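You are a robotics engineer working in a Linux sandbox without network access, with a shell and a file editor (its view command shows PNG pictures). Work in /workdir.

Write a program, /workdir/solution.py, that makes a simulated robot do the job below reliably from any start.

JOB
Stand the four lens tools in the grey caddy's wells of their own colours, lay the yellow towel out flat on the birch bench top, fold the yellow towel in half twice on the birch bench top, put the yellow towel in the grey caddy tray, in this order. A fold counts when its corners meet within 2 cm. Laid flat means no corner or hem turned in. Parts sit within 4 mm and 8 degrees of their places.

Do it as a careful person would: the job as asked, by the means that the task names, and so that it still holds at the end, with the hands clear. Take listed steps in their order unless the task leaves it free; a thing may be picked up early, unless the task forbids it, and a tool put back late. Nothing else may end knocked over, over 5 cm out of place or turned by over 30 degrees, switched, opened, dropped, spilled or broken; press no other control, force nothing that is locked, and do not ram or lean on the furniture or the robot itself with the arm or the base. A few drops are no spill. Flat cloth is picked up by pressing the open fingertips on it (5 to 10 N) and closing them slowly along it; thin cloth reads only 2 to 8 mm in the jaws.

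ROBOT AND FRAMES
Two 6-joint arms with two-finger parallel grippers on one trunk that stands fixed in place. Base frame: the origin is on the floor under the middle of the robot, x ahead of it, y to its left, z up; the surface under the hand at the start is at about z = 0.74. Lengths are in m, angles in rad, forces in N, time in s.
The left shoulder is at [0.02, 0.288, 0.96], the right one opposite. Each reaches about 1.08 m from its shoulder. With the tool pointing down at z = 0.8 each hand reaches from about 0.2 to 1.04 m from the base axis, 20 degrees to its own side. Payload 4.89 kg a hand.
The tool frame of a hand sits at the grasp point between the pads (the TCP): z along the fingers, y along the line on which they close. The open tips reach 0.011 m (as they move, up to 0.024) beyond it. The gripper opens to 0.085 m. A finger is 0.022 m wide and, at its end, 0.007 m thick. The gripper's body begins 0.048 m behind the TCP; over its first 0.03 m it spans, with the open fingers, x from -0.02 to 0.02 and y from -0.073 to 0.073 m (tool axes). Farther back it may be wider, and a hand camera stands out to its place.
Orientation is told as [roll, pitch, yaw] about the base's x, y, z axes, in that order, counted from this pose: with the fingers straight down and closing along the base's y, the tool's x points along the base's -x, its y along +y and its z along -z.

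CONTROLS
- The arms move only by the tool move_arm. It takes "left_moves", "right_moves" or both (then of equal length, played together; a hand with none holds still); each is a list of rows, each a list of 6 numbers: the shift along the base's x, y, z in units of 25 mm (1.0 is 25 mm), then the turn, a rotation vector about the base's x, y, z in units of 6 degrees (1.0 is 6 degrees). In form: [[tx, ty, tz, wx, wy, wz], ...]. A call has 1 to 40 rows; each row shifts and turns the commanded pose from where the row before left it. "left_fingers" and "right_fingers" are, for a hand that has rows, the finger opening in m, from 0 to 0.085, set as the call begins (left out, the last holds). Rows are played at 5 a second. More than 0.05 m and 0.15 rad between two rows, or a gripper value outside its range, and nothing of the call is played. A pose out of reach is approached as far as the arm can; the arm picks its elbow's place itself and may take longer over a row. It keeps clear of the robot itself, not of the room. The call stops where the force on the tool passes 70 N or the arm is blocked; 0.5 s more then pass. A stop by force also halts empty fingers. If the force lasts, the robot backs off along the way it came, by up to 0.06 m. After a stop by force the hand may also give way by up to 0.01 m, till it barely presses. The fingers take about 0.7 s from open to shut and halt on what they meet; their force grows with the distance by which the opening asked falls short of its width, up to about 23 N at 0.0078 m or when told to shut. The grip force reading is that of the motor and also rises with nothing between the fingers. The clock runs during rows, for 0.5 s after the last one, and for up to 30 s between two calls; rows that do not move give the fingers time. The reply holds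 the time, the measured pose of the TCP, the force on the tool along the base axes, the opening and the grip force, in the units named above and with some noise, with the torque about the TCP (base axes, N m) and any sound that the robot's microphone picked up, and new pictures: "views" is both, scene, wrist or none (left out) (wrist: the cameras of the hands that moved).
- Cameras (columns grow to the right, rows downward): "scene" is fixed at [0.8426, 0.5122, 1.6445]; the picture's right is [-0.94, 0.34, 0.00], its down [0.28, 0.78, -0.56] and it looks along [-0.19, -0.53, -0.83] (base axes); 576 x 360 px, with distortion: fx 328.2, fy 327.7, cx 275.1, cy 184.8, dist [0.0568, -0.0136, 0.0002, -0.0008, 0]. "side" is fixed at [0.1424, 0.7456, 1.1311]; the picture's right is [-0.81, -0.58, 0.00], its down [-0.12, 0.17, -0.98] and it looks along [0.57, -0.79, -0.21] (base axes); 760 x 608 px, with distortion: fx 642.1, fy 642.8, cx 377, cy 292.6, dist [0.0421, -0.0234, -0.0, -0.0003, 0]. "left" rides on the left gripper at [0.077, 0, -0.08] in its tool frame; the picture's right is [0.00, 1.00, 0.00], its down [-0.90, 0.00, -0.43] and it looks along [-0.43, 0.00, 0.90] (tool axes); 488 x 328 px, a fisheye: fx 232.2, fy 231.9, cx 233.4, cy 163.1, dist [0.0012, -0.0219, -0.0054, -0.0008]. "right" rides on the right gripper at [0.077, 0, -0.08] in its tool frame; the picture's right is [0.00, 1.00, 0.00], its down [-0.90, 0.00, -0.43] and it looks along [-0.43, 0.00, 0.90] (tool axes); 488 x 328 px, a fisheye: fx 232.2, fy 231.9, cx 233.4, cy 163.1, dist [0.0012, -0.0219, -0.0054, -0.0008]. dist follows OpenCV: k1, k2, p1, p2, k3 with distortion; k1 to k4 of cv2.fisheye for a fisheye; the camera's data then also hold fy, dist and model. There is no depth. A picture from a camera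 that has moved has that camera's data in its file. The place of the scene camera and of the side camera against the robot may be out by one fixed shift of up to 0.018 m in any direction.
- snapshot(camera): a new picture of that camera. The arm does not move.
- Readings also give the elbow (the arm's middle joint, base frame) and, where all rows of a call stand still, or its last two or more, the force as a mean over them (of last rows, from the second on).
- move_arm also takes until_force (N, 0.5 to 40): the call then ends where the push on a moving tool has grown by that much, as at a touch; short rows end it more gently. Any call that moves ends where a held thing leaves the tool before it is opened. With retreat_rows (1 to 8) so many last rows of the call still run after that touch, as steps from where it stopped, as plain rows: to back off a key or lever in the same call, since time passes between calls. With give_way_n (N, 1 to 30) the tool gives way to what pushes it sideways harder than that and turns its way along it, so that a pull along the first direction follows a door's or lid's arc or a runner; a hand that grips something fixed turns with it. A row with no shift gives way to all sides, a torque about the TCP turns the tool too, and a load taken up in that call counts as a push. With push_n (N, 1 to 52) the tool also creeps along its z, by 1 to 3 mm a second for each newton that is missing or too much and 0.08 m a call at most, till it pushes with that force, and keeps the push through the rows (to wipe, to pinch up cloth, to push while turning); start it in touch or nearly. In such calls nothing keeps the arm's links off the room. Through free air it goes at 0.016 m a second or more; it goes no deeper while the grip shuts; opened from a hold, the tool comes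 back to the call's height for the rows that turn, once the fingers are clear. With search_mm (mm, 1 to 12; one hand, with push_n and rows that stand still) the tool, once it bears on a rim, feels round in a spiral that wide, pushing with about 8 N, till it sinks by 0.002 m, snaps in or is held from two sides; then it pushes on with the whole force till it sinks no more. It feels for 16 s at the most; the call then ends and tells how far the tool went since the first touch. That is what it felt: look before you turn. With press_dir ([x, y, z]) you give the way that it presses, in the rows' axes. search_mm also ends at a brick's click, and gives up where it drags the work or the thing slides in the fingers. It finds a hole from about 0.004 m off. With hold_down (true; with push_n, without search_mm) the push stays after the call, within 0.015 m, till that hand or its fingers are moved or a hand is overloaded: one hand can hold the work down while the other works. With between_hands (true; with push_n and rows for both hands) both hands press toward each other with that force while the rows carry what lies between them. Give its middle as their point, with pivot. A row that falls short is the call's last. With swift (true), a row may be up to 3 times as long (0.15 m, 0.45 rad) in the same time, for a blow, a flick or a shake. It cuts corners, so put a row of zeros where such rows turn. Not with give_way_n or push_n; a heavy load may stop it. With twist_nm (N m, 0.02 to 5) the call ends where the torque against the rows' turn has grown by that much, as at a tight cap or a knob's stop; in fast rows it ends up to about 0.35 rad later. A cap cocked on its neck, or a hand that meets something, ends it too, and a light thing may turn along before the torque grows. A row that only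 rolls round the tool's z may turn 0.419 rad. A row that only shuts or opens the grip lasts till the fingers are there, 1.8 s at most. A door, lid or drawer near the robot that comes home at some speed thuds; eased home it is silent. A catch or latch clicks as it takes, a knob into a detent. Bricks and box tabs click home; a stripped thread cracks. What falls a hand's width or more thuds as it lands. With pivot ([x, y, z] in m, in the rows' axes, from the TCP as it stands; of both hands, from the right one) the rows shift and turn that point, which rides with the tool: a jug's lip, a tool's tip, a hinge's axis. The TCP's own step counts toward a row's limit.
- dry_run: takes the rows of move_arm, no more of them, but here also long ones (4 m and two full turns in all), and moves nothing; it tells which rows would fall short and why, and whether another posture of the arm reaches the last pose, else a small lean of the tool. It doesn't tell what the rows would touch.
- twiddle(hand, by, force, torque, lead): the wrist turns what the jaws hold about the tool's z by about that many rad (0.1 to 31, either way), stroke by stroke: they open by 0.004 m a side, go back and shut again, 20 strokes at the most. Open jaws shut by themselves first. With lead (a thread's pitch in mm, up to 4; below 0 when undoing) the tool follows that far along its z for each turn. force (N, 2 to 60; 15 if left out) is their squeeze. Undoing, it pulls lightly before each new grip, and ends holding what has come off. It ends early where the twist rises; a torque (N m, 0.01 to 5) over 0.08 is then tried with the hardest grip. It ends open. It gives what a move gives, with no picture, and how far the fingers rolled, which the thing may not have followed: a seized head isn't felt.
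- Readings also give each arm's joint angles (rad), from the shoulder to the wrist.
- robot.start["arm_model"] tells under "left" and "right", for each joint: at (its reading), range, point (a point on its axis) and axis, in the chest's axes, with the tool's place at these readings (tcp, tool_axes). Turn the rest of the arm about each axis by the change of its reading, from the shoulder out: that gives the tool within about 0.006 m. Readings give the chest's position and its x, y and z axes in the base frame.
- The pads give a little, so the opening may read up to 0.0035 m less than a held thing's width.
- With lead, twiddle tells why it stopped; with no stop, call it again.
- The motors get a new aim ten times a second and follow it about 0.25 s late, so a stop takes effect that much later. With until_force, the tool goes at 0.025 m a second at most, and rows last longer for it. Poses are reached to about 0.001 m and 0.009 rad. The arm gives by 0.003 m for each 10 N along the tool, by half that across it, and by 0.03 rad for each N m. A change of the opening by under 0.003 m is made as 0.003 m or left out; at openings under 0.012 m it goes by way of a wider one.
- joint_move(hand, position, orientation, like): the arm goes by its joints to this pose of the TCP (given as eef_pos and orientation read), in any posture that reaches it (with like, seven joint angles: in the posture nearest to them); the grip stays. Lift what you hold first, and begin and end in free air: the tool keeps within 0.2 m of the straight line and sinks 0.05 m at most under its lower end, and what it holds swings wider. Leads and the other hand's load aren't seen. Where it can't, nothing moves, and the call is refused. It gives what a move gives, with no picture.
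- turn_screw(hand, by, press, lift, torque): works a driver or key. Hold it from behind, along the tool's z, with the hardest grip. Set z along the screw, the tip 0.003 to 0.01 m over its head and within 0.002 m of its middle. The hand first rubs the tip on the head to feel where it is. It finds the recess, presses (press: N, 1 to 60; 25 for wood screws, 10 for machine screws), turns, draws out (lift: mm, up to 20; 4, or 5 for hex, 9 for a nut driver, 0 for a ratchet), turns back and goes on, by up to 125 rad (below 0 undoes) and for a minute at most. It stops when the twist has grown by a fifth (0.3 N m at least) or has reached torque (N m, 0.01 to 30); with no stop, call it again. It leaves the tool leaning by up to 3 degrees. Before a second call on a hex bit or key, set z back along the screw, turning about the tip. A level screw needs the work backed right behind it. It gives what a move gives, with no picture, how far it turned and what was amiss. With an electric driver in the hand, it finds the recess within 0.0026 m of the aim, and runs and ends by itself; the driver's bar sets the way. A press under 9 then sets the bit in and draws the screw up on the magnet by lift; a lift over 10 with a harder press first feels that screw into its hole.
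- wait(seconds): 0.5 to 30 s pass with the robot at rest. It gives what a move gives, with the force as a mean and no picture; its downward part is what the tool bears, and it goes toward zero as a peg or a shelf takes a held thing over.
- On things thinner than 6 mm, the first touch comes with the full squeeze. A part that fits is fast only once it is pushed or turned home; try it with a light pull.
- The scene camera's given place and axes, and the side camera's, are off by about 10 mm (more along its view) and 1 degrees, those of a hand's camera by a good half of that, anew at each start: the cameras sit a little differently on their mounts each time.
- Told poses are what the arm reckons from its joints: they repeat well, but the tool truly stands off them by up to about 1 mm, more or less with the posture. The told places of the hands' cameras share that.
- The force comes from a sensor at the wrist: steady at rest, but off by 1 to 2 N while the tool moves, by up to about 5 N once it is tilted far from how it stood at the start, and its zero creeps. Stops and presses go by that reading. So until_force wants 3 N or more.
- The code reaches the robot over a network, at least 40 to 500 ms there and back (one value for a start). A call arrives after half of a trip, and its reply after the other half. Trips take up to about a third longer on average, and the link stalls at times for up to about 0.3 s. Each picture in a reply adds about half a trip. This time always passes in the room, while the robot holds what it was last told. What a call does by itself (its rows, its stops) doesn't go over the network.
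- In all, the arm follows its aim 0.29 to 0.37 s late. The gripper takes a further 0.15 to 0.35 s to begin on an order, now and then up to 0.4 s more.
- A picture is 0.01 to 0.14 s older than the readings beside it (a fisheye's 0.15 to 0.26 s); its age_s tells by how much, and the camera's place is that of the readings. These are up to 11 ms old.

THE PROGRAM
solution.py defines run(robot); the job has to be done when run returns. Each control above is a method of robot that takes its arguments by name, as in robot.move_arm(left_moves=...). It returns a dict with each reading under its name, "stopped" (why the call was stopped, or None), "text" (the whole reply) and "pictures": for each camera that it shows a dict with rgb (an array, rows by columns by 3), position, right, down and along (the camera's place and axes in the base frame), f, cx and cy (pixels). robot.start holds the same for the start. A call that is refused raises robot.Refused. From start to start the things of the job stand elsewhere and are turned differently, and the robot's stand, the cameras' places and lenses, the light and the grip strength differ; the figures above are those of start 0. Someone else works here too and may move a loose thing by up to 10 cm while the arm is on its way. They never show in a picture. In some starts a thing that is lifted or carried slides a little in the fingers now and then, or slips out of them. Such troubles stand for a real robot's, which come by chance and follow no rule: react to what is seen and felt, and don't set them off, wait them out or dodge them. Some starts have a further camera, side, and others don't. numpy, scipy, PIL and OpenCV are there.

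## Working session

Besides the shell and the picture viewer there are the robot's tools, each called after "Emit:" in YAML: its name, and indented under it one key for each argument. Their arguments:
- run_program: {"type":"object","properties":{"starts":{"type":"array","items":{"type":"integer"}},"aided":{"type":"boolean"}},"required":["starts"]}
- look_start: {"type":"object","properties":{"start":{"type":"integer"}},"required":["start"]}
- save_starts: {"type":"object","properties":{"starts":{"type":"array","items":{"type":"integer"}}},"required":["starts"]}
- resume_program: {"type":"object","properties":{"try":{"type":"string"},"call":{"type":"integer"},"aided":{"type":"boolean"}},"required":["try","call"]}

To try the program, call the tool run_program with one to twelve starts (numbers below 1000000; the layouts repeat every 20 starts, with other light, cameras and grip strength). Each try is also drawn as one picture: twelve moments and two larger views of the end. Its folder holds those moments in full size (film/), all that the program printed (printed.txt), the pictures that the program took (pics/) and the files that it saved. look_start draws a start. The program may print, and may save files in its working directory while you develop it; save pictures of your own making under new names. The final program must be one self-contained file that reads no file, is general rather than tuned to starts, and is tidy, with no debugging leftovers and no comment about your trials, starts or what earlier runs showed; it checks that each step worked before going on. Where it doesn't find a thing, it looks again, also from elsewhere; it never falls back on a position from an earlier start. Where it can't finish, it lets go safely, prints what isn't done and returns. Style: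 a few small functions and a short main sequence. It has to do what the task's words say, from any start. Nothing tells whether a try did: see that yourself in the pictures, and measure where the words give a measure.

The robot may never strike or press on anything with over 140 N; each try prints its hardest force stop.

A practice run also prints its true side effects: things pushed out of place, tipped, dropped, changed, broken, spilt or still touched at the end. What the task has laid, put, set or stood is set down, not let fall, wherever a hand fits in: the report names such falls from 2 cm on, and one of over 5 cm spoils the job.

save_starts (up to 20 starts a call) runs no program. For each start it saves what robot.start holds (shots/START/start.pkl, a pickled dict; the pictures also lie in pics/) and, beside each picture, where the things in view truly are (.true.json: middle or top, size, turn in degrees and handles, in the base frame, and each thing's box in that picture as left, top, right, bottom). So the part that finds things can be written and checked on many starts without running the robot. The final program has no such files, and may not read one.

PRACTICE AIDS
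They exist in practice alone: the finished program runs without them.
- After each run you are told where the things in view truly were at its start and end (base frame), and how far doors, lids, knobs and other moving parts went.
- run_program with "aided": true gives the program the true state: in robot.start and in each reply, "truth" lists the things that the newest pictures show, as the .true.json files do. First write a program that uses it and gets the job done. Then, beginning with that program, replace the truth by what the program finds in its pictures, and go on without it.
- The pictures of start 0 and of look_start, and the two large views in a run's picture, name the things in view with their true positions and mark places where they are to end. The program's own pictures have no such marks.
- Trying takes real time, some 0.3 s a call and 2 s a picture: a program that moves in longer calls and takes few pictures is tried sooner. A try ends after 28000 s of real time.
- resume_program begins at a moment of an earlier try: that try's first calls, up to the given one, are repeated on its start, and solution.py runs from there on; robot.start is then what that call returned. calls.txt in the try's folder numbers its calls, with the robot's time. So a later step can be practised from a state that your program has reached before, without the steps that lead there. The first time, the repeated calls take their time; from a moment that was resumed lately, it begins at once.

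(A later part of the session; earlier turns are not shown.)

```bash
cd /workdir/dev; cat p1_core.py p2_rig.py
```

```text
"""Stow four lens tools in the caddy, spread the towel, fold it twice and lay it in the tray."""
import collections
import functools
import itertools

import cv2
import numpy as np
from scipy.optimize import least_squares
from scipy.spatial.transform import Rotation

TABLE = 0.74
DOWN = np.diag([-1.0, 1.0, -1.0])
SIDE = {"left": 1, "right": -1}
BOTH = ("left", "right")
CAMERA = np.array([0.077, 0, -0.08])  # in the tool frame
TRAVEL = 0.16  # height of the TCP at which the fingers pass over everything on the bench

# Profiles are (height, radius) in mm, the first `coloured` points of them in the tool's colour.
Tool = collections.namedtuple("Tool", "name profile coloured grip_height grip_width well_offset well_radius")
TOOLS = {
    "orange": Tool("orange brush", [(0, 10), (48, 10), (53, 6), (60, 5.5), (75, 7.5), (82, 6.5)],
                   3, 0.055, 0.020, -0.088, 14.5),
    "green": Tool("green swab tube", [(0, 13), (65, 13), (66, 13.5), (80, 13.5)], 2, 0.062, 0.027, -0.0362, 17.5),
    "blue": Tool("blue spray bottle", [(0, 16), (62, 16), (72, 9), (82, 9), (83, 6), (95, 6)],
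                 3, 0.060, 0.032, 0.084, 20.5),
    "red": Tool("red blower", [(0, 20), (20, 20), (40, 23), (55, 20.5), (66, 15), (75, 7), (77, 5), (112, 2)],
                7, 0.067, 0.046, 0.024, 25),
}
WELL_FLOOR, WELL_RIM = 0.003, 0.0265
TRAY_OFFSET = 0.142  # from the row of wells to the middle of the tray
TRAY, TOWEL = 0.216, 0.312  # side lengths


class GiveUp(Exception):
    """A step cannot be finished."""


def unit(v):
    return np.asarray(v, float) / max(np.linalg.norm(v), 1e-9)


def turn(axis, degrees):
    return Rotation.from_rotvec(unit(axis) * np.radians(degrees)).as_matrix()


def direction(degrees):
    return np.array([np.cos(np.radians(degrees)), np.sin(np.radians(degrees))])


def wrap(degrees, middle=0):
    return (degrees - middle + 180) % 360 - 180 + middle


def heading(v):
    return np.degrees(np.arctan2(v[1], v[0]))


def above(xy, height):
    return np.insert(np.asarray(xy, float)[..., :2], 2, TABLE + height, axis=-1)


def upright(yaw=0.0):
    return turn([0, 0, 1], yaw) @ DOWN


def yaw_of(rotation):
    return heading([rotation[1, 1], -rotation[0, 1]])


# ---------------------------------------------------------------- cameras

def balanced(rgb):
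    """The picture's colours, scaled so that the birch top has its usual tint and a green of 1."""
    rgb = cv2.GaussianBlur(rgb.astype(np.float32), (0, 0), 0.6) + 4
    warm, yellow = np.log(rgb[..., 0] / rgb[..., 1]), np.log(rgb[..., 1] / rgb[..., 2])
    wood = (abs(warm - 0.19) < 0.14) & (abs(yellow - 0.38) < 0.18) & (rgb[..., 1] > 50)
    if wood.sum() < 500:
        return rgb / 160
    tint = np.exp([np.median(warm[wood]) - 0.19, 0, 0.38 - np.median(yellow[wood])])
    return rgb / (tint * np.median(rgb[..., 1][wood])).astype(np.float32)


def colour_mask(rgb, colour):
    r, g, b = rgb[..., 0], rgb[..., 1], rgb[..., 2]
    tests = {
        "red": lambda: (r > 1.7 * g) & (g - b < 0.25 * (r - b)) & (r - g > 0.1),
        "orange": lambda: (r > 1.5 * g) & (g - b > 0.27 * (r - b)) & (r > 2.7 * b) & (r - g > 0.15),
        "green": lambda: (g > 1.2 * r) & (g > 1.2 * b) & (g - r > 0.05),
        "blue": lambda: (b > 1.3 * r) & (b > 1.12 * g) & (b - r > 0.07),
        "yellow": lambda: (g > 1.9 * b) & (r > g) & (r < 1.4 * g) & (g > 0.15),
        "wood": lambda: (r > 1.08 * g) & (r < 1.4 * g) & (g > 1.25 * b) & (g < 1.9 * b) & (g > 0.3),
    }
    return tests[colour]().astype(np.uint8)


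def sample(image, pixels):
    flat = np.asarray(pixels, np.float32).reshape(-1, pixels.shape[-2], 2)
    values = cv2.remap(image, flat, None, cv2.INTER_LINEAR)
    return values.reshape(pixels.shape[:-1] + image.shape[2:])


class View:
    """A hand camera's picture, its told place corrected by the mount's error."""

    def __init__(self, picture, mount):
        self.picture = picture
        told = np.array([picture[k] for k in ("right", "down", "along")], float)
        self.axes = Rotation.from_rotvec(mount[:3]).as_matrix() @ told
        self.place = np.array(picture["position"], float) + told.T @ mount[3:]
        self.lens = np.array([[picture["f"], 0, picture["cx"]], [0, picture["fy"], picture["cy"]], [0, 0, 1]])
        self.dist = np.array(picture["dist"], float)

    def rgb(self):
        return balanced(self.picture["rgb"])

    def clear(self):
        """Where nothing but wood or the towel shows."""
        mask = colour_mask(self.rgb, "wood") | colour_mask(self.rgb, "yellow")
        return cv2.morphologyEx(mask, cv2.MORPH_CLOSE, np.ones((7, 7)))

    def mask(self, colour):
        return cv2.GaussianBlur(colour_mask(self.rgb, colour).astype(np.float32), (0, 0), 0.6)

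    def project(self, points):
        local = (np.asarray(points, float) - self.place) @ self.axes.T
        radial = np.maximum(np.hypot(local[..., 0], local[..., 1]), 1e-9)
        angle = np.arctan2(radial, local[..., 2])
        bent = np.where(angle < 1.2, angle * np.polyval([*self.dist[::-1], 1], angle ** 2), 9)
        return local[..., :2] * (bent / radial)[..., None] * self.lens.diagonal()[:2] + self.lens[:2, 2]

    def rays(self, pixels):
        flat = cv2.fisheye.undistortPoints(np.asarray(pixels, float).reshape(-1, 1, 2), self.lens, self.dist)[:, 0]
        return np.c_[flat, np.ones(len(flat))] @ self.axes

    def hit(self, pixels, height):
        rays = self.rays(pixels)
        return self.place[:2] + rays[:, :2] * ((TABLE + height - self.place[2]) / rays[:, 2:])

    def blobs(self, colour, height):
        """Where patches of a colour would lie if they were at this height."""
        _, _, stats, centres = cv2.connectedComponentsWithStats(colour_mask(self.rgb, colour))
        centres = centres[1:][stats[1:, 4] >= 20]
        return [xy for xy in (self.hit(centres, height) if len(centres) else [])
                if np.linalg.norm(xy - self.place[:2]) < 1.6 * (self.place[2] - TABLE)]


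def silhouette(view, profile, xy):
    """Points on the outline of an upright round thing, and the outward direction at each in the picture."""
    profile = np.array(profile) / 1000
    heights = np.linspace(profile[0, 0], profile[-1, 0], 30)
    radii = np.interp(heights, *profile.T)
    angles = np.linspace(0, 2 * np.pi, 96, endpoint=False)
    outward = np.tile(np.c_[np.cos(angles), np.sin(angles), 0 * angles], (len(heights), 1))
    points = above(xy, 0) + outward * np.repeat(radii, 96)[:, None] + np.outer(np.repeat(heights, 96), [0, 0, 1])
    rays = points - view.place
    passing = view.place[:2] + rays[:, None, :2] * ((TABLE + heights - view.place[2]) / rays[:, 2:])[..., None]
    free = np.flatnonzero((np.linalg.norm(passing - xy, axis=2) - radii).min(axis=1) > -0.00003)
    free = free[np.unique(np.round(view.project(points[free]) / 2), axis=0, return_index=True)[1]]
    normals = view.project(points[free] + 0.001 * outward[free]) - view.project(points[free])
    return points[free], normals / (np.linalg.norm(normals, axis=1, keepdims=True) + 1e-9)


def slide(view, image, points, normals, span, step, merit):
    """The shift over the bench at which the image differs most between an outline's inside and outside."""
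    steps = np.arange(-span, span + step / 2, step)
    shifts = np.array([(x, y, 0) for x in steps for y in steps])
    pixels = view.project(points + shifts[:, None])
    scores = merit(sample(image, pixels - normals) - sample(image, pixels + normals)).mean(axis=1)
    return shifts[scores.argmax(), :2], float(scores.max())


def locate(view, colour, profile, xy, span, coloured=None):
    """A round thing's place near xy, and the share of its coloured outline that shows."""
    points, normals = silhouette(view, coloured or profile, xy)
    shift, share = slide(view, view.mask(colour), points, 2 * normals, span, 0.0012, lambda d: d)
    image = np.sqrt(view.rgb)
    image -= 0.7 * image.mean(axis=2, keepdims=True)
    for span, step in ((0.003, 0.0005), (0.0006, 0.00015)):
        shift += slide(view, image, *silhouette(view, profile, xy + shift), span, step,
                       lambda d: np.linalg.norm(d, axis=-1) ** 0.5)[0]
    return xy + shift, share


# ---------------------------------------------------------------- arms

def shoulder(hand):
    return np.array([0.06, 0.42 * SIDE[hand], 0.96])


def wrist_joints(hand, position, rotation):
    """The middles of the arm's last three joints, from the hand backward."""
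    last = position - 0.242 * rotation[:, 2]
    reach = (last - shoulder(hand))[:2]
    azimuth = heading(reach) + SIDE[hand] * np.degrees(np.arcsin(0.134 / max(np.linalg.norm(reach), 0.135)))
    normal = np.r_[direction(azimuth + 90), 0]
    middle = last - 0.1 * unit(np.cross(rotation[:, 2], normal))
    return [last, middle, middle + SIDE[hand] * 0.134 * normal]


def in_reach(hand, position, rotation, limit=0.805):
    return np.linalg.norm(wrist_joints(hand, position, rotation)[-1] - shoulder(hand)) < limit


def arms_apart(poses):
    """Whether the two hands, their cameras and their wrists keep clear of each other."""
    left, right = ([p - 0.07 * r[:, 2], p + r @ CAMERA, *wrist_joints(h, p, r)] for h, (p, r) in poses.items())
    return min(np.linalg.norm(a - b) for a in left for b in right) > 0.15


def leaned(hand, position, rotation, outward=None):
    """The pose, with the fingers pointed away from the shoulder as far as reaching it needs."""
    outward = position - shoulder(hand) if outward is None else outward
    for tilt in range(0, 75, 3):
        tilted = turn([outward[1], -outward[0], 0], tilt) @ rotation
        if in_reach(hand, position, tilted):
            break
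    return position, tilted


def within_reach(now, paths):
    """The hands' poses in turn, with a leaning one put between two where the straight way is out of reach."""
    for goals in zip(*paths.values()):
        goals = dict(zip(paths, goals))
        halfway = {h: ((now[h][0] + p) / 2, Rotation.from_matrix([now[h][1], r]).mean().as_matrix())
                   for h, (p, r) in goals.items()}
        if not all(in_reach(h, *pose, 0.81) for h, pose in halfway.items()):
            yield {h: leaned(h, *pose) for h, pose in halfway.items()}
        yield goals
        now = goals


class Rig:
    """The robot, moved by poses in the base frame, and what it last reported."""

    def __init__(self, robot):
        self.robot, self.state = robot, robot.start
        self.mounts = {hand: np.zeros(6) for hand in SIDE}

    def pose(self, hand):
        rotation = Rotation.from_euler("xyz", self.state[f"{hand}_orientation"]).as_matrix() @ DOWN
        return np.array(self.state[f"{hand}_eef_pos"], float), rotation

    def width(self, hand):
        return self.state[f"{hand}_gripper_width"]

    def holding(self, hand):
        return 0.001 < self.width(hand) < 0.05

    def rows(self, paths, step, spin):
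        now, rows = {hand: self.pose(hand) for hand in paths}, {hand: [] for hand in paths}
        for goals in within_reach(now, paths):
            shifts = {h: goals[h][0] - now[h][0] for h in paths}
            turns = {h: Rotation.from_matrix(goals[h][1] @ now[h][1].T).as_rotvec(degrees=True) for h in paths}
            count = int(max(max(np.linalg.norm(shifts[h]) / step, np.linalg.norm(turns[h]) / spin) for h in paths)) + 1
            for hand in paths:
                rows[hand] += [np.r_[shifts[hand] / 0.025, turns[hand] / 6] / count] * count
            now = goals
        return {hand: np.array(rows[hand]).tolist() for hand in paths}

    def play(self, rows, fingers=None, **options):
        if fingers is not None:
            options.update({f"{h}_fingers": float(fingers[h] if isinstance(fingers, dict) else fingers) for h in rows})
        self.state = self.robot.move_arm(**{f"{hand}_moves": rows[hand] for hand in rows}, **options)

    def move(self, paths, step=0.045, spin=8.2, rest=0, views="none", **options):
        """Lead each hand through its list of poses; tell whether all got to the last one."""
        rows = {hand: r + [[0] * 6] * rest for hand, r in self.rows(paths, step, spin).items()}
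        count = len(next(iter(rows.values())))
        for first in range(0, count, 40):
            self.play({hand: r[first:first + 40] for hand, r in rows.items()},
                      views=views if first + 40 >= count else "none", **options)
            if self.state["stopped"]:
                return False
        return all(np.linalg.norm(self.pose(hand)[0] - path[-1][0]) < 0.008 for hand, path in paths.items())

    def can_reach(self, paths):
        rows = {f"{hand}_moves": r for hand, r in self.rows(paths, 0.045, 8.2).items()}
        return "every row is in reach" in self.robot.dry_run(**rows)["text"]

    def shift(self, hands, offset, **options):
        return self.move({hand: [(self.pose(hand)[0] + offset, self.pose(hand)[1])] for hand in hands}, **options)

    def grip(self, hands, opening, rows=1, **options):
        self.play({hand: [[0] * 6] * rows for hand in hands}, fingers=opening, **options)

    def view(self, hand):
        pictures = self.state.get("pictures") or {}
        if hand not in pictures:
            pictures = self.robot.snapshot(camera=hand)["pictures"]
        return View(pictures[hand], self.mounts[hand])

    def look(self, hand, *path, **options):
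        self.move({hand: list(path)}, rest=2, views="wrist", **options)
        return self.view(hand)
```

```bash
cd /workdir/dev; cat p3_tools.py
```

```text
# ---------------------------------------------------------------- caddy

def well_place(caddy, colour):
    """The caddy is (x, y, angle): the middle of its row of wells and the direction toward its tray."""
    return caddy[:2] + TOOLS[colour].well_offset * np.array([-np.sin(caddy[2]), np.cos(caddy[2])])


class Bench:
    """What was last seen on the bench: the caddy, the tools in and out of it, and the free work spot."""

    def __init__(self, caddy):
        self.caddy, self.stowed, self.loose = caddy, set(), {}
        self.spot, self.front = caddy[:2] + [0.055, 0.34], None

    def places(self, but=None):
        return {colour: self.loose.get(colour, well_place(self.caddy, colour)) for colour in TOOLS if colour != but}

    def tray(self):
        angle = np.degrees(self.caddy[2])
        return self.caddy[:2] + TRAY_OFFSET * direction(angle), angle


def see_well(view, colour, xy, span):
    radius = TOOLS[colour].well_radius
    return locate(view, colour, [(1000 * WELL_FLOOR, radius), (1000 * WELL_RIM, radius)], xy, span)


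def foot_height(view, colour, xy, expected):
    """The height of the foot of a tool upright over xy, from where its colour ends; nan if it does not show."""
    top, radius = np.array(TOOLS[colour].profile[TOOLS[colour].coloured - 1]) / 1000
    heights = expected + np.arange(0.036, -0.046, -0.001)
    line = np.array([above(xy + radius * unit(view.place[:2] - xy), height + top) for height in heights])
    steps = np.correlate(sample(view.mask(colour), view.project(line)), np.r_[np.full(25, -1 / 25), np.full(7, 1 / 7)])
    return heights[24 + steps.argmax()] if steps.max() > 0.6 else np.nan


def match_caddy(view):
    """The caddy's pose from at least three coloured patches spaced like its wells."""
    blobs = {colour: view.blobs(colour, 0.018) for colour in TOOLS}
    best, best_score = None, 2.0
    for a, b in itertools.combinations(TOOLS, 2):
        apart = TOOLS[b].well_offset - TOOLS[a].well_offset
        for p, q in itertools.product(blobs[a], blobs[b]):
            if abs(np.linalg.norm(q - p) / abs(apart) - 1) < 0.15:
                along = unit((q - p) / apart)
                caddy = np.r_[p - TOOLS[a].well_offset * along, np.arctan2(-along[0], along[1])]
                misses = [min([np.linalg.norm(xy - well_place(caddy, c)) for xy in blobs[c]] + [1]) for c in TOOLS]
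                score = sum(max(0, 1 - miss / 0.015) for miss in misses)
                if score > best_score:
                    best, best_score = caddy, score
    return best


def find_caddy(rig, *first):
    for xy in (*first, (0.68, -0.25), (0.78, -0.3), (0.6, -0.1), (0.6, -0.45), (0.75, -0.05), (0.5, -0.25)):
        caddy = match_caddy(rig.look("right", leaned("right", above(xy, 0.24), upright())))
        if caddy is not None:
            return caddy
    raise GiveUp("the caddy was not found")


def calibrate(rig, hand, caddy, stations):
    """Fit the hand camera's mount and the caddy's pose to views of the empty wells; tell if they agree."""
    pictures = [rig.look(hand, leaned(hand, above(caddy[:2] + offset, height), upright(yaw))).picture
                for offset, height, yaw in stations]

    def misfit(x):
        views = [View(picture, x[:6]) for picture in pictures]
        errors = [views[i].project(above(well_place(x[6:], colour), 0.016)) - pixel for i, colour, pixel in seen]
        return np.r_[np.ravel(errors), 20 * x[:3], 30 * x[3:6], (1 if hand == "right" else 1000) * (x[6:] - caddy)]

    fit = np.r_[rig.mounts[hand], caddy]
    for span in (0.028, 0.004):
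        seen = []
        for (i, picture), colour in itertools.product(enumerate(pictures), TOOLS):
            view = View(picture, fit[:6])
            xy, share = see_well(view, colour, well_place(fit[6:], colour), span)
            if share > 0.7:
                seen.append((i, colour, view.project(above(xy, 0.016))))
        fit = least_squares(misfit, fit, loss="soft_l1" if span > 0.01 else "cauchy", f_scale=0.5, x_scale=0.01).x
    dbg("calibrated", hand, len(seen), fit, np.median(abs(misfit(fit)[:-9])), abs(misfit(fit)[:-9]).max())  #D
    if len({i for i, _, _ in seen}) < len(stations) or np.median(abs(misfit(fit))) > 0.5:
        return None
    rig.mounts[hand] = fit[:6]
    return fit[6:]


def survey(rig):
    """Find the caddy and calibrate both hand cameras on its wells."""
    for _ in range(4):
        caddy = calibrate(rig, "right", find_caddy(rig), [((0.06, 0), 0.14, 0), ((0, 0.02), 0.16, -70),
                                                          ((0.05, 0), 0.25, 0), ((0, -0.02), 0.16, 80)])
        if caddy is not None:
            park(rig, "right")
            agreed = calibrate(rig, "left", caddy, [((0.06, 0.14), 0.22, 0), ((0.02, 0.1), 0.15, -45),
                                                    ((0.02, 0.08), 0.16, -100)])
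            park(rig, "left")
            if agreed is not None:
                return Bench(caddy)
    raise GiveUp("the caddy's wells were not seen clearly")


def inspect_caddy(rig, bench):
    """Look again where the caddy stands and which tools are down in their wells."""
    rough = find_caddy(rig, bench.caddy[:2] + [0.06, 0])
    view = rig.look("right", (above(rough[:2] - [0.1, 0], 0.17), turn([0, 1, 0], -38) @ upright()))
    seen = {colour: see_well(view, colour, well_place(rough, colour), 0.02)[0] for colour in TOOLS}
    fit = least_squares(lambda caddy: np.ravel([well_place(caddy, c) - xy for c, xy in seen.items()]), rough,
                        loss="soft_l1", f_scale=0.0005).x
    dbg("inspect", rough - bench.caddy, fit - bench.caddy)  #D
    bench.caddy = fit
    feet = {colour: foot_height(view, colour, well_place(fit, colour), 0.008) for colour in TOOLS}
    dbg("   feet", np.array(list(feet.values())))  #D
    bench.stowed = {colour for colour, foot in feet.items() if -0.005 < foot < WELL_RIM / 2}


def park(rig, hand):
    here, rotation = rig.pose(hand)
    path = [leaned(hand, above(here, TRAVEL), rotation)] if here[2] < TABLE + TRAVEL - 0.01 else []
    rig.move({hand: path + [(above([0.5, 0.48 * SIDE[hand]], 0.27), upright())]})


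# ---------------------------------------------------------------- lens tools

@functools.cache
def hand_points(opening):
    """Points on the fingers, the gripper's body and the camera, in the tool frame."""
    half = opening / 2
    boxes = [((-0.011, 0.011), (half, half + 0.009), (0.0, 0.024)), ((-0.011, 0.011), (half, half + 0.015), (-0.02, 0.0)),
             ((-0.018, 0.018), (half, half + 0.032), (-0.05, -0.02)), ((-0.02, 0.02), (0, 0.068), (-0.078, -0.048)),
             ((-0.055, 0.1), (0, 0.02), (-0.1, -0.072)), ((-0.04, 0.04), (0, 0.045), (-0.12, -0.078))]
    points = np.vstack([list(itertools.product(*[np.linspace(a, b, int((b - a) / 0.008) + 2) for a, b in box]))
                        for box in boxes])
    return np.vstack([points, points * [1, -1, 1]])


def clearance(points, places):
    """The least distance from any of the points to the tools standing at these places."""
    least = 0.1
    for colour, xy in places.items():
        profile = np.array(TOOLS[colour].profile) / 1000 + [WELL_FLOOR, 0]
        heights = points[:, 2] - TABLE
        aside = np.linalg.norm(points[:, :2] - xy, axis=1) - np.interp(heights, *profile.T)
        least = min(least, np.hypot(np.maximum(aside, 0), np.maximum(heights - profile[-1, 0], 0)).min())
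    return least


def free_yaw(position, opening, others, liked):
    """The turn of the hand, near the one liked, that keeps it clear of the other tools on its way down."""
    points = hand_points(opening)
    return max(range(-105, 121, 15), key=lambda yaw: min(
        clearance(points @ upright(yaw).T + position, others), 0.012) - 0.00002 * abs(yaw - liked))


def see_tool(view, colour, xy, span):
    tool = TOOLS[colour]
    return locate(view, colour, tool.profile, xy, span, tool.profile[:tool.coloured])


def spot_tool(view, colour, caddy):
    """The best sighting of a tool anywhere but at its well: (place, share of its outline seen)."""
    well = view.hit(view.project(above(well_place(caddy, colour), 0.016)), 0.035)[0]
    sightings = [see_tool(view, colour, xy, 0.022) for xy in view.blobs(colour, 0.035) if np.linalg.norm(xy - well) > 0.02]
    sightings = [s for s in sightings if np.linalg.norm(s[0] - well_place(caddy, colour)) > 0.025]
    return max(sightings, key=lambda s: s[1], default=(None, 0))


def find_tools(rig, bench):
    """Look round the caddy for the tools that are not in it."""
    best = {colour: (None, 0.15) for colour in TOOLS if colour not in bench.stowed}
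    for i, offset in enumerate(((-0.1, -0.08), (-0.1, 0.12), (-0.1, 0.3), (-0.08, -0.2), (0.08, -0.05), (0.08, 0.2))):
        view = rig.look("right", leaned("right", above(bench.caddy[:2] + offset, 0.2), upright()))
        best = {colour: max(best[colour], spot_tool(view, colour, bench.caddy), key=lambda s: s[1]) for colour in best}
        if i > 0 and all(share > 0.4 for _, share in best.values()):
            break
    dbg("tools", best)  #D
    bench.loose = {colour: xy for colour, (xy, _) in sorted(best.items(), key=lambda item: item[1][1] < 0.4) if xy is not None}


def anything_moved(view, bench):
    sightings = {colour: spot_tool(view, colour, bench.caddy) for colour in bench.loose}
    return any(share > 0.4 and np.linalg.norm(xy - bench.loose[c]) > 0.015 for c, (xy, share) in sightings.items())


def release_tool(rig, colour):
    rig.grip(["right"], TOOLS[colour].grip_width + 0.014)
    position, rotation = rig.pose("right")
    rig.move({"right": [(above(position, max(TRAVEL, position[2] - TABLE)), rotation)]})


def pick_tool(rig, bench, colour):
    """Take the tool from above; tell whether it is in the hand."""
    tool, xy = TOOLS[colour], bench.loose.pop(colour)
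    opening = tool.grip_width + 0.016
    rotation = upright(free_yaw(above(xy, tool.grip_height), opening, bench.places(colour), 0))
    view = rig.look("right", (above(xy, TRAVEL - 0.015), rotation), fingers=opening)
    xy, share = see_tool(view, colour, xy, 0.012)
    dbg("pick", colour, yaw_of(rotation), xy, share, anything_moved(view, bench))  #D
    if share < 0.17 or anything_moved(view, bench):
        return False
    rig.move({"right": [(above(xy, TRAVEL - 0.02), rotation)]})
    if rig.move({"right": [(above(xy, tool.grip_height), rotation)]}, step=0.005, until_force=6):
        rig.grip(["right"], 0.0, views="wrist")
        if 0.65 * tool.grip_width < rig.width("right") < tool.grip_width + 0.006:
            return True
    release_tool(rig, colour)
    return False


def carry_tool(rig, colour, goal, yaw, others):
    """Carry the tool over the others, with room for it to slide in the fingers; return the view from there."""
    tool, (here, rotation) = TOOLS[colour], rig.pose("right")
    rings = [(r / 1000 * np.cos(a), r / 1000 * np.sin(a), tool.grip_height - z / 1000 + slide)
             for z, r in tool.profile for a in np.arange(0, 6.28, 0.4) for slide in (0, 0.015, 0.03)]
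    points = np.vstack([hand_points(tool.grip_width), rings])
    for height in tool.grip_height + np.arange(0.062, 0.16, 0.012):
        if all(clearance(points @ upright(angle).T + above(xy, height), others) > 0.006
               for *xy, angle in np.linspace([*here[:2], yaw_of(rotation)], [*goal, yaw], 25)):
            break
    dbg("carry", colour, yaw, height - tool.grip_height)  #D
    rig.move({"right": [(above(here, height), rotation)]}, step=0.03)
    return rig.look("right", (above(goal, height), upright(yaw)), step=0.03)


def touch_down(rig, colour, xy):
    """Lower the held tool over xy until it touches; return the height of its foot."""
    here, rotation = rig.pose("right")
    rotation, grip_height = upright(yaw_of(rotation)), TOOLS[colour].grip_height
    rig.move({"right": [(above(place, here[2] - TABLE + 0.004), rotation) for place in (here, xy)]}, step=0.02)
    rig.move({"right": [(above(xy, grip_height - 0.003), rotation)]}, step=0.0045, until_force=4, views="wrist")
    expected = rig.pose("right")[0][2] - TABLE - grip_height
    seen = foot_height(rig.view("right"), colour, xy, expected)
    dbg("   touch", expected, seen)  #D
    return np.fmin(seen, expected)


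def lower_into(rig, colour, well):
    """Lower the held tool into its well, feeling round for the opening where its foot meets the rim."""
    axes = rig.pose("right")[1][:2, :2]
    lattice = [0.0016 * np.array([i + j / 2, 0.87 * j]) for i in range(-4, 5) for j in range(-2, 3)]
    for offset in sorted(lattice, key=lambda o: o[0] ** 2 + 2 * o[1] ** 2)[:23]:
        if not rig.holding("right"):
            return False
        if touch_down(rig, colour, well + axes @ offset) < WELL_RIM / 2:
            return True
    return False


def place_tool(rig, bench, colour):
    """Stand the held tool in its well, or else back where it was; tell whether it is in the well."""
    (origin, rotation), well = rig.pose("right"), well_place(bench.caddy, colour)
    tool, others = TOOLS[colour], bench.places(colour)
    yaw = free_yaw(above(well, tool.grip_height + WELL_FLOOR), tool.grip_width + 0.014, others, yaw_of(rotation))
    xy, share = see_well(carry_tool(rig, colour, well + 0.035 * direction(yaw), yaw, others), colour, well, 0.012)
    dbg("   well", xy - well, share)  #D
    if share > 0.7 and lower_into(rig, colour, xy):
        bench.stowed.add(colour)
    elif rig.holding("right"):
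        carry_tool(rig, colour, origin[:2], yaw_of(rotation), others)
        touch_down(rig, colour, origin[:2])
    release_tool(rig, colour)
    return colour in bench.stowed


def see_lying(view, colour, xy):
    """The middle of a tool lying near xy and the direction from its foot to its top, or None."""
    tool = TOOLS[colour]
    length, radius = tool.profile[tool.coloured - 1][0] / 1000, tool.grip_width / 2
    count, labels = cv2.connectedComponents(colour_mask(view.rgb, colour))
    patches = [view.hit(np.argwhere(labels == label)[:, ::-1], radius) for label in range(1, count)]
    patch = max(patches, key=lambda p: (np.linalg.norm(p - xy, axis=1) < 0.04).sum(), default=np.zeros((1, 2)))
    centre, size, angle = cv2.minAreaRect(patch.astype(np.float32))
    if max(size) < 0.8 * length or max(size) < 1.3 * min(size):
        return None

    def contrast(yaw):
        top = centre + np.outer(max(size) / 2 + np.linspace(0.003, 0.013, 6), direction(yaw))
        left, on, right = (sample(view.rgb, view.project(above(top + k * (radius + 0.006) * direction(yaw + 90), radius))) for k in (1, 0, -1))
        return min(abs(on - left).sum(), abs(on - right).sum())

    along = angle + 90 * (size[1] > size[0])
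    return np.array(centre), max((along, along + 180), key=contrast)


def stand_up(rig, bench, colour):
    """If the tool lies on its side, take it with the hand leaning and stand it up; tell whether it lay."""
    lying = see_lying(rig.look("right", aim("right", bench.loose[colour], 0.28), fingers=0.085), colour, bench.loose[colour])
    dbg("lying", colour, lying)  #D
    if lying is None:
        return False
    (xy, along), opening = lying, TOOLS[colour].grip_width + 0.016
    lean = 45 if abs(wrap(along)) < 100 else -35
    rotation = splayed(wrap(along + 180 * (lean < 0)), -lean)
    rig.move({"right": [tip_pose(xy, TRAVEL, rotation), tip_pose(xy, 0.06, rotation)]}, fingers=opening)
    rig.move({"right": [tip_pose(xy, -0.004, rotation)]}, step=0.005, until_force=5)
    rig.shift(["right"], [0, 0, 0.006])
    rig.grip(["right"], 0.0, views="wrist")
    if rig.holding("right"):
        points, others = hand_points(opening), bench.places(colour)
        rotation = max((splayed(yaw, np.copysign(90, lean) - lean) for yaw in range(-90, 91, 15)),
                       key=lambda r: min(clearance(points @ r.T + above(xy, 0.045), others), 0.03) - 0.005 * abs(r[0, 2]))
        rig.move({"right": [tip_pose(xy, 0.13, rig.pose("right")[1]), tip_pose(xy, 0.13, rotation), tip_pose(xy, 0.07, rotation)]}, step=0.025, views="wrist")
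        rig.move({"right": [tip_pose(xy, 0.005, rotation)]}, step=0.004, until_force=3, views="wrist")
    release_tool(rig, colour)
    return True


def stow_tools(rig, bench):
    failures = collections.Counter()
    for _ in range(10):
        find_tools(rig, bench)
        for colour in sorted(bench.loose, key=lambda colour: failures[colour]):
            fallen = failures[colour] and stand_up(rig, bench, colour)
            if fallen or not (pick_tool(rig, bench, colour) and place_tool(rig, bench, colour)):
                failures[colour] += 1
                break
        inspect_caddy(rig, bench)
        if len(bench.stowed) == len(TOOLS):
            return
    raise GiveUp("not in its well: " + ", ".join(TOOLS[c].name for c in TOOLS if c not in bench.stowed))
```

```bash
cd /workdir/dev; sed -n 1,300p p4_cloth.py
```

```text
# ---------------------------------------------------------------- seeing the towel

def aim(hand, target, distance):
    """A pose from which the camera sees the bench round a point, clear of the fingers."""
    for pitch in range(12, -50, -3):
        rotation = turn([0, 1, 0], pitch) @ upright()
        position = above(target, 0) - rotation @ (CAMERA + distance * unit([-0.22, 0, 1]))
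        if in_reach(hand, position, rotation):
            break
    return position, rotation


def overview(rig, xy, distance):
    """The left camera's view of the bench round a point, with the right hand out of the way."""
    aside = above([xy[0] - 0.15, min(xy[1] - 0.38, -0.25)], 0.28), upright()
    rig.move({"left": [aim("left", xy, distance)], "right": [aside]}, rest=2, views="wrist", fingers=0.085)
    return rig.view("left")


def bare(view, points):
    """Whether nothing but wood or the towel shows at these points."""
    return sample(view.clear, view.project(points))


def work_spot(view, bench):
    """The middle of the bare patch beside the caddy, nearest the robot, that best takes the spread towel."""
    grid = np.stack(np.meshgrid(*[np.arange(-0.4, 0.4, 0.005)] * 2, indexing="ij"), axis=-1) + bench.spot
    free = bare(view, above(grid, 0)).astype(np.float32)
    free[abs(grid - bench.tray()[0] + [0.03, 0]).max(axis=2) < 0.12] = 0
    tight, wide = (cv2.blur(free, size, borderType=cv2.BORDER_CONSTANT) for size in ((71, 77), (101, 77)))
    score = tight + 0.2 * cv2.blur(wide, (21, 1)) - 0.3 * grid[..., 0]
    return grid[np.unravel_index(score.argmax(), score.shape)]


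def front_edge(view, xy):
    """The x of the bench's front edge on the near side of a point."""
    grid = np.stack(np.meshgrid(np.arange(-0.3, 0, 0.0005), np.linspace(-0.25, 0.25, 41)), axis=-1) + xy
    rgb = sample(view.rgb, view.project(above(grid, 0)))
    warmth = (rgb[..., 0] - rgb[..., 2]).clip(0, 0.5)
    return np.median([grid[0, 10 + np.correlate(row, np.repeat([-1, 1], 10)).argmax(), 0] for row in warmth])


def towel_outline(view, height=0.003):
    """The towel's outline at this height: points 2 mm apart, anticlockwise, or None."""
    rgb = cv2.resize(view.rgb, None, fx=3, fy=3, interpolation=cv2.INTER_LINEAR)
    mask = cv2.morphologyEx(colour_mask(rgb, "yellow"), cv2.MORPH_CLOSE, np.ones((5, 5)))
    contour = max(cv2.findContours(mask, cv2.RETR_EXTERNAL, cv2.CHAIN_APPROX_NONE)[0], key=cv2.contourArea, default=[])
    if len(contour) < 200:
        return None
    points = view.hit((contour[::3, 0] - 1) / 3, height)
    if cv2.contourArea(points.astype(np.float32), True) < 0:
        points = points[::-1]
    points = np.vstack([points, points[:1]])
    length = np.r_[0, np.cumsum(np.linalg.norm(np.diff(points, axis=0), axis=1))]
    return np.column_stack([np.interp(np.arange(0, length[-1], 0.002), length, p) for p in points.T])


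def find_towel(rig, xy, distance):
    """A view centred on the towel, sought first round xy, and its outline."""
    for offset in ((0, 0), (0, -0.25), (0, 0.25), (0.15, 0)):
        view = overview(rig, xy + offset, distance if offset == (0, 0) else 0.55)
        outline = towel_outline(view)
        if outline is not None and np.linalg.norm(middle(outline) - xy - offset) > 0.08:
            view = overview(rig, middle(outline), distance)
            outline = towel_outline(view)
        if outline is not None:
            return view, outline
    raise GiveUp("the towel was not found")


def middle(outline):
    return (outline.max(axis=0) + outline.min(axis=0)) / 2


def cover(outline):
    """The share of the spread towel's area that the outline holds."""
    return cv2.contourArea(outline.astype(np.float32)) / TOWEL ** 2


Vertex = collections.namedtuple("Vertex", "xy angle outward")


def vertices(outline):
    """The outline's outward corners."""
    ahead, behind = (heading((np.roll(outline, k, axis=0) - outline).T) for k in (-16, 16))
    angles = (behind - ahead) % 360
    sharpest = np.min([np.roll(angles, k) for k in range(-12, 13)], axis=0)
    return [Vertex(outline[i], angles[i], ahead[i] + angles[i] / 2 + 180)
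            for i in np.flatnonzero((angles == sharpest) & (angles < 150))]


def quadrangle(outline, yaw=0):
    """Where four straight edges fitted to the outline meet: far left, far right, near right, near left along yaw."""
    box = cv2.boxPoints(cv2.minAreaRect(outline.astype(np.float32)))
    box = box[np.argsort((yaw + 90 - heading((box - box.mean(axis=0)).T)) % 360)]
    ends, lines = [np.linalg.norm(outline - corner, axis=1).argmin() for corner in box], []
    for start, end in zip(np.roll(ends, -1), ends):
        edge = np.roll(outline, -start, axis=0)[:max((end - start) % len(outline), 8)]
        edge = edge[len(edge) // 8:-(len(edge) // 8)]
        normal = np.linalg.svd(edge - edge.mean(axis=0))[2][1]
        lines.append([*normal, -normal @ edge.mean(axis=0)])
    meets = np.cross(np.roll(lines, 1, axis=0), lines)
    return meets[:, :2] / (meets[:, 2:] + 1e-12)


def measure(outline, yaw=0):
    """The lengths of the far, right, near and left edge, and how far the outline falls short of each corner."""
    corners = quadrangle(outline, yaw)
    return (np.linalg.norm(corners - np.roll(corners, -1, axis=0), axis=1),
            np.linalg.norm(outline - corners[:, None], axis=2).min(axis=1))


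def is_flat(outline):
    sides, gaps = measure(outline)
    return cover(outline) > 0.96 and sides.min() > 0.97 * TOWEL and gaps.max() < 0.011


# ---------------------------------------------------------------- pinching the towel

Pinch = collections.namedtuple("Pinch", "cost xy rotation outward opening force edge splay")


def tip_pose(xy, height, rotation):
    """The pose that has the fingertips at this height over xy."""
    return above(xy, height + 0.011 * abs(rotation[2, 0]) + 0.012 * abs(rotation[2, 1])) - 0.024 * rotation[:, 2], rotation


def splayed(yaw, splay):
    """The hand turned by yaw, its wrist leaning toward the camera's side."""
    return turn([*direction(yaw + 90), 0], -splay) @ upright(yaw)


def level_grip(hand, xy, yaw, splay=0):
    """The turn of the hand, nearest that splay, that reaches xy with both fingertips on the bench, or None."""
    for lean in sorted(range(-32, 33, 4), key=lambda lean: abs(lean - splay)):
        if -172 < yaw * SIDE[hand] < 130 and in_reach(hand, *tip_pose(xy, 0.03, splayed(yaw, lean))):
            return splayed(yaw, lean)
    return None


def carry_pose(hand, xy, height, yaw, outward=None, splay=0):
    rotation = level_grip(hand, xy, yaw, splay) if height < 0.05 else None
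    if rotation is None:
        rotation = leaned(hand, above(xy, height + 0.03), splayed(yaw, splay), outward)[1]
    return tip_pose(xy, height, rotation)


def pinch_at(hand, outline, xy, yaw, outward, opening, force=7, splay=0):
    """The pinch that closes on xy with the hand turned so, or None where it is out of reach."""
    rotation, distances = level_grip(hand, xy, yaw, splay), np.linalg.norm(outline - xy, axis=1)
    if rotation is None:
        return None
    cost = 0.002 * np.degrees(np.arccos(-rotation[2, 2].clip(-1, 1))) + 0.00003 * abs(yaw)
    return Pinch(cost, xy, rotation, outward, opening, force, outline[distances < 0.06], splay)


def has_room(pinch, view, bench):
    points = hand_points(pinch.opening + 0.006) @ pinch.rotation.T + tip_pose(pinch.xy, 0, pinch.rotation)[0]
    return bare(view, above(points[points[:, 2] < TABLE + 0.015], 0)).all() and clearance(points, bench.places()) > 0.008


def hem_pinches(hand, view, outline, vertex, bench):
    """Ways to pinch beside a vertex, closing along one of its two edges so that its tip stays uncreased."""
    found = []
    for sense, flip in itertools.product((1, -1), (90, -90)):
        outward = vertex.outward + sense * min(vertex.angle, 110) / 2
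        xy = vertex.xy - P("along") * direction(outward) - sense * P("inset") * direction(outward - 90)
        pinch = pinch_at(hand, outline, xy, wrap(outward + flip), outward, P("opening"))
        if pinch and has_room(pinch, view, bench):
            found.append(pinch._replace(rotation=turn([*direction(outward + 90), 0], 2) @ pinch.rotation))
    return found


def edge_shift(view, edge, span=0.012):
    """How far a stretch of the towel's outline has moved, or None if it is not seen."""
    steps = np.roll(edge, -2, axis=0) - np.roll(edge, 2, axis=0)
    good = np.linalg.norm(steps, axis=1) < 0.01
    points = above(edge[good], 0.003)
    normals = view.project(points + 0.3 * np.cross(above(steps[good], -TABLE), [0, 0, 1])) - view.project(points)
    mask = cv2.GaussianBlur(view.mask("yellow"), (0, 0), 2)
    stay = 1 - 0.03 * np.linspace(-1, 1, 25) ** 2
    shift, share = slide(view, mask, points, normals, span, span / 12, lambda d: d * np.outer(stay, stay).reshape(-1, 1))
    dbg("   edge", shift, share)  #D
    return shift if share > 0.1 else None


def squeeze(rig, plans, again):
    """Press the open fingertips on the cloth and close them; return the pinches that hold nothing."""
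    hands, press = list(plans), dict(rows=3, push_n=max(p.force for p in plans.values()), press_dir=[0, 0, -1])
    settle = dict(press, rows=7)
    rig.move({h: [tip_pose(p.xy, 0.006, p.rotation)] for h, p in plans.items()}, step=0.01, until_force=12, views="wrist")
    if again:
        rig.grip(hands, None, **settle)
        rig.grip(hands, P("mid"), **press)
        rig.shift(hands, [0, 0, 0.008], views="wrist")
        rig.grip(hands, again, views="wrist")
    rig.grip(hands, None, **settle)
    rig.grip(hands, PARAMS.get("shut", 0.0), **press)
    rig.shift(hands, [0, 0, 0.012], step=0.012, views="wrist")
    return {h: p for h, p in plans.items() if not rig.holding(h)}


def take(rig, plans, follow=True, again=None):
    """Pinch the cloth as planned; return the pinches made, or None with the hands open and clear."""
    path = {h: [leaned(h, above(p.xy, 0.17), p.rotation), tip_pose(p.xy, 0.05, p.rotation)] for h, p in plans.items()}
    made = {}
    for attempt in range(3):
        if not rig.move(path, fingers={h: p.opening for h, p in plans.items()}, rest=2, views="wrist"):
            break
        shifts = {h: shift for h, p in plans.items() if (shift := edge_shift(rig.view(h), p.edge)) is not None}
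        if len(shifts) < len(plans) and not attempt:
            break
        plans = {h: p._replace(xy=p.xy + shifts.get(h, 0), edge=p.edge + shifts.get(h, 0)) if follow else p for h, p in plans.items()}
        made.update(plans)
        keep("pinch", plans=dict(plans), params=dict(PARAMS), attempt=attempt)  #D
        missed = squeeze(rig, plans, again)
        dbg("PINCH", attempt, *["%s o%.3f w%.4f/%.0f" % (h, p.opening, rig.width(h), rig.state[h + "_gripper_force"]) for h, p in plans.items()])  #D
        if not missed:
            return made
        plans = {h: p._replace(opening=min(p.opening + 0.014, 0.084), xy=p.xy - 0.007 * direction(p.outward))
                 for h, p in missed.items()}
        path = {h: [tip_pose(p.xy, 0.05, p.rotation)] for h, p in plans.items()}
    return let_go(rig, list(made or plans))


def carry(rig, poses, **options):
    """Move the hands on to their poses, also when the cloth slips out of one of them."""
    for _ in range(3):
        if rig.move({h: [pose] for h, pose in poses.items()}, **options) or "left the tool" not in (rig.state["stopped"] or ""):
            break


def let_go(rig, hands, strokes=None, opening=0.04, **options):
    """Open the hands and lift them; with strokes, smooth the pinched cloth down on the way."""
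    if strokes:
        rig.move({h: [(rig.pose(h)[0] + [*strokes[h], 0], rig.pose(h)[1])] for h in hands}, step=0.01, fingers=opening, views="wrist", **options)
    else:
        rig.grip(hands, opening)
    rig.move({h: [leaned(h, above(rig.pose(h)[0], max(TRAVEL, rig.pose(h)[0][2] - TABLE)), rig.pose(h)[1])] for h in hands}, views="wrist")


class Pair:
    """Both hands, carrying the towel stretched between two pinches."""

    def __init__(self, rig, pinches):
        self.rig, self.pinches = rig, pinches
        chord = pinches["left"].xy - pinches["right"].xy
        self.start, self.half = pinches["right"].xy + chord / 2, np.linalg.norm(chord) / 2
        self.skew = wrap(heading(chord) - 90)
        self.yaws = {h: wrap(yaw_of(p.rotation) - self.skew, -20 * SIDE[h]) for h, p in pinches.items()}

    def poses(self, xy, height, skew=0, lean=0):
        poses = {h: carry_pose(h, xy + SIDE[h] * self.half * direction(90 + skew), height,
                               self.yaws[h] + skew, [1, 0], p.splay) for h, p in self.pinches.items()}
        if lean:
            poses["right"] = tip_pose(xy - self.half * direction(90 + skew), height, turn([*direction(90 + skew), 0], lean) @ upright(self.yaws["right"] + skew))
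        return poses

    def go(self, xy, height, skew=0, lean=0, **options):
        """Carry the towel there; tell whether both hands still hold it."""
        carry(self.rig, self.poses(xy, height, skew, lean), **options)
        return all(self.rig.holding(h) for h in BOTH)

    def stretch(self):
        poses = {h: self.rig.pose(h) for h in BOTH}
        self.rig.move({h: [(p + [0, SIDE[h] * (0.21 - self.half), 0], r)] for h, (p, r) in poses.items()},
                      step=0.005, until_force=3, views="both")
        self.half += (self.rig.pose("left")[0] - self.rig.pose("right")[0] - poses["left"][0] + poses["right"][0])[1] / 2 - 0.003


# ---------------------------------------------------------------- spreading the towel

def choose_pair(view, outline, bench, whim):
    """A pinch for each hand at the two vertices most like the ends of one hem, best on the far side."""
    tips = vertices(outline)
    ways = {(h, i): hem_pinches(h, view, outline, v, bench) for h in BOTH for i, v in enumerate(tips)}
    farness, fullness = np.interp(cover(outline), [0.35, 0.45], [0.08, 0.3]), np.interp(cover(outline), [0.55, 0.9], [0.6, 5])
    costs = [0.0015 * min(abs(v.angle - 88), 40 if v.angle < 88 else 90) - farness * v.xy[0] + whim() for v in tips]
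    options = []
    for (i, p), (j, q) in itertools.permutations(enumerate(tips), 2):
        length, skew = np.linalg.norm(p.xy - q.xy), wrap(heading(p.xy - q.xy) - 90)
        if length > 0.15 and abs(skew) < 100:
            aside = (outline - q.xy) @ direction(skew)
            cost = costs[i] + costs[j] + fullness * abs(length - TOWEL) + 0.6 * min(aside.max(), -aside.min()) + 0.0002 * abs(skew)
            options += [(cost + sum(c.cost + 0.001 * abs(wrap(c.outward - skew - 90 * side)) for c, side in ((a, 1), (b, -1))), {"left": a, "right": b})
                        for a in ways["left", i] for b in ways["right", j]]
    for _, plans in sorted(options, key=lambda option: option[0]):
        carried = Pair(None, plans).poses(bench.spot, 0.16)
        if (arms_apart({h: tip_pose(p.xy, 0, p.rotation) for h, p in plans.items()}) and arms_apart(carried)
                and all(-150 < SIDE[h] * yaw_of(rotation) < 120 for h, (_, rotation) in carried.items())):
            return plans
    return None


def lay_down(rig, hand, spot):
    """Hang the towel from one hand and lay it lengthwise on the work spot."""
    other = BOTH[hand == "left"]
    park(rig, other)
```

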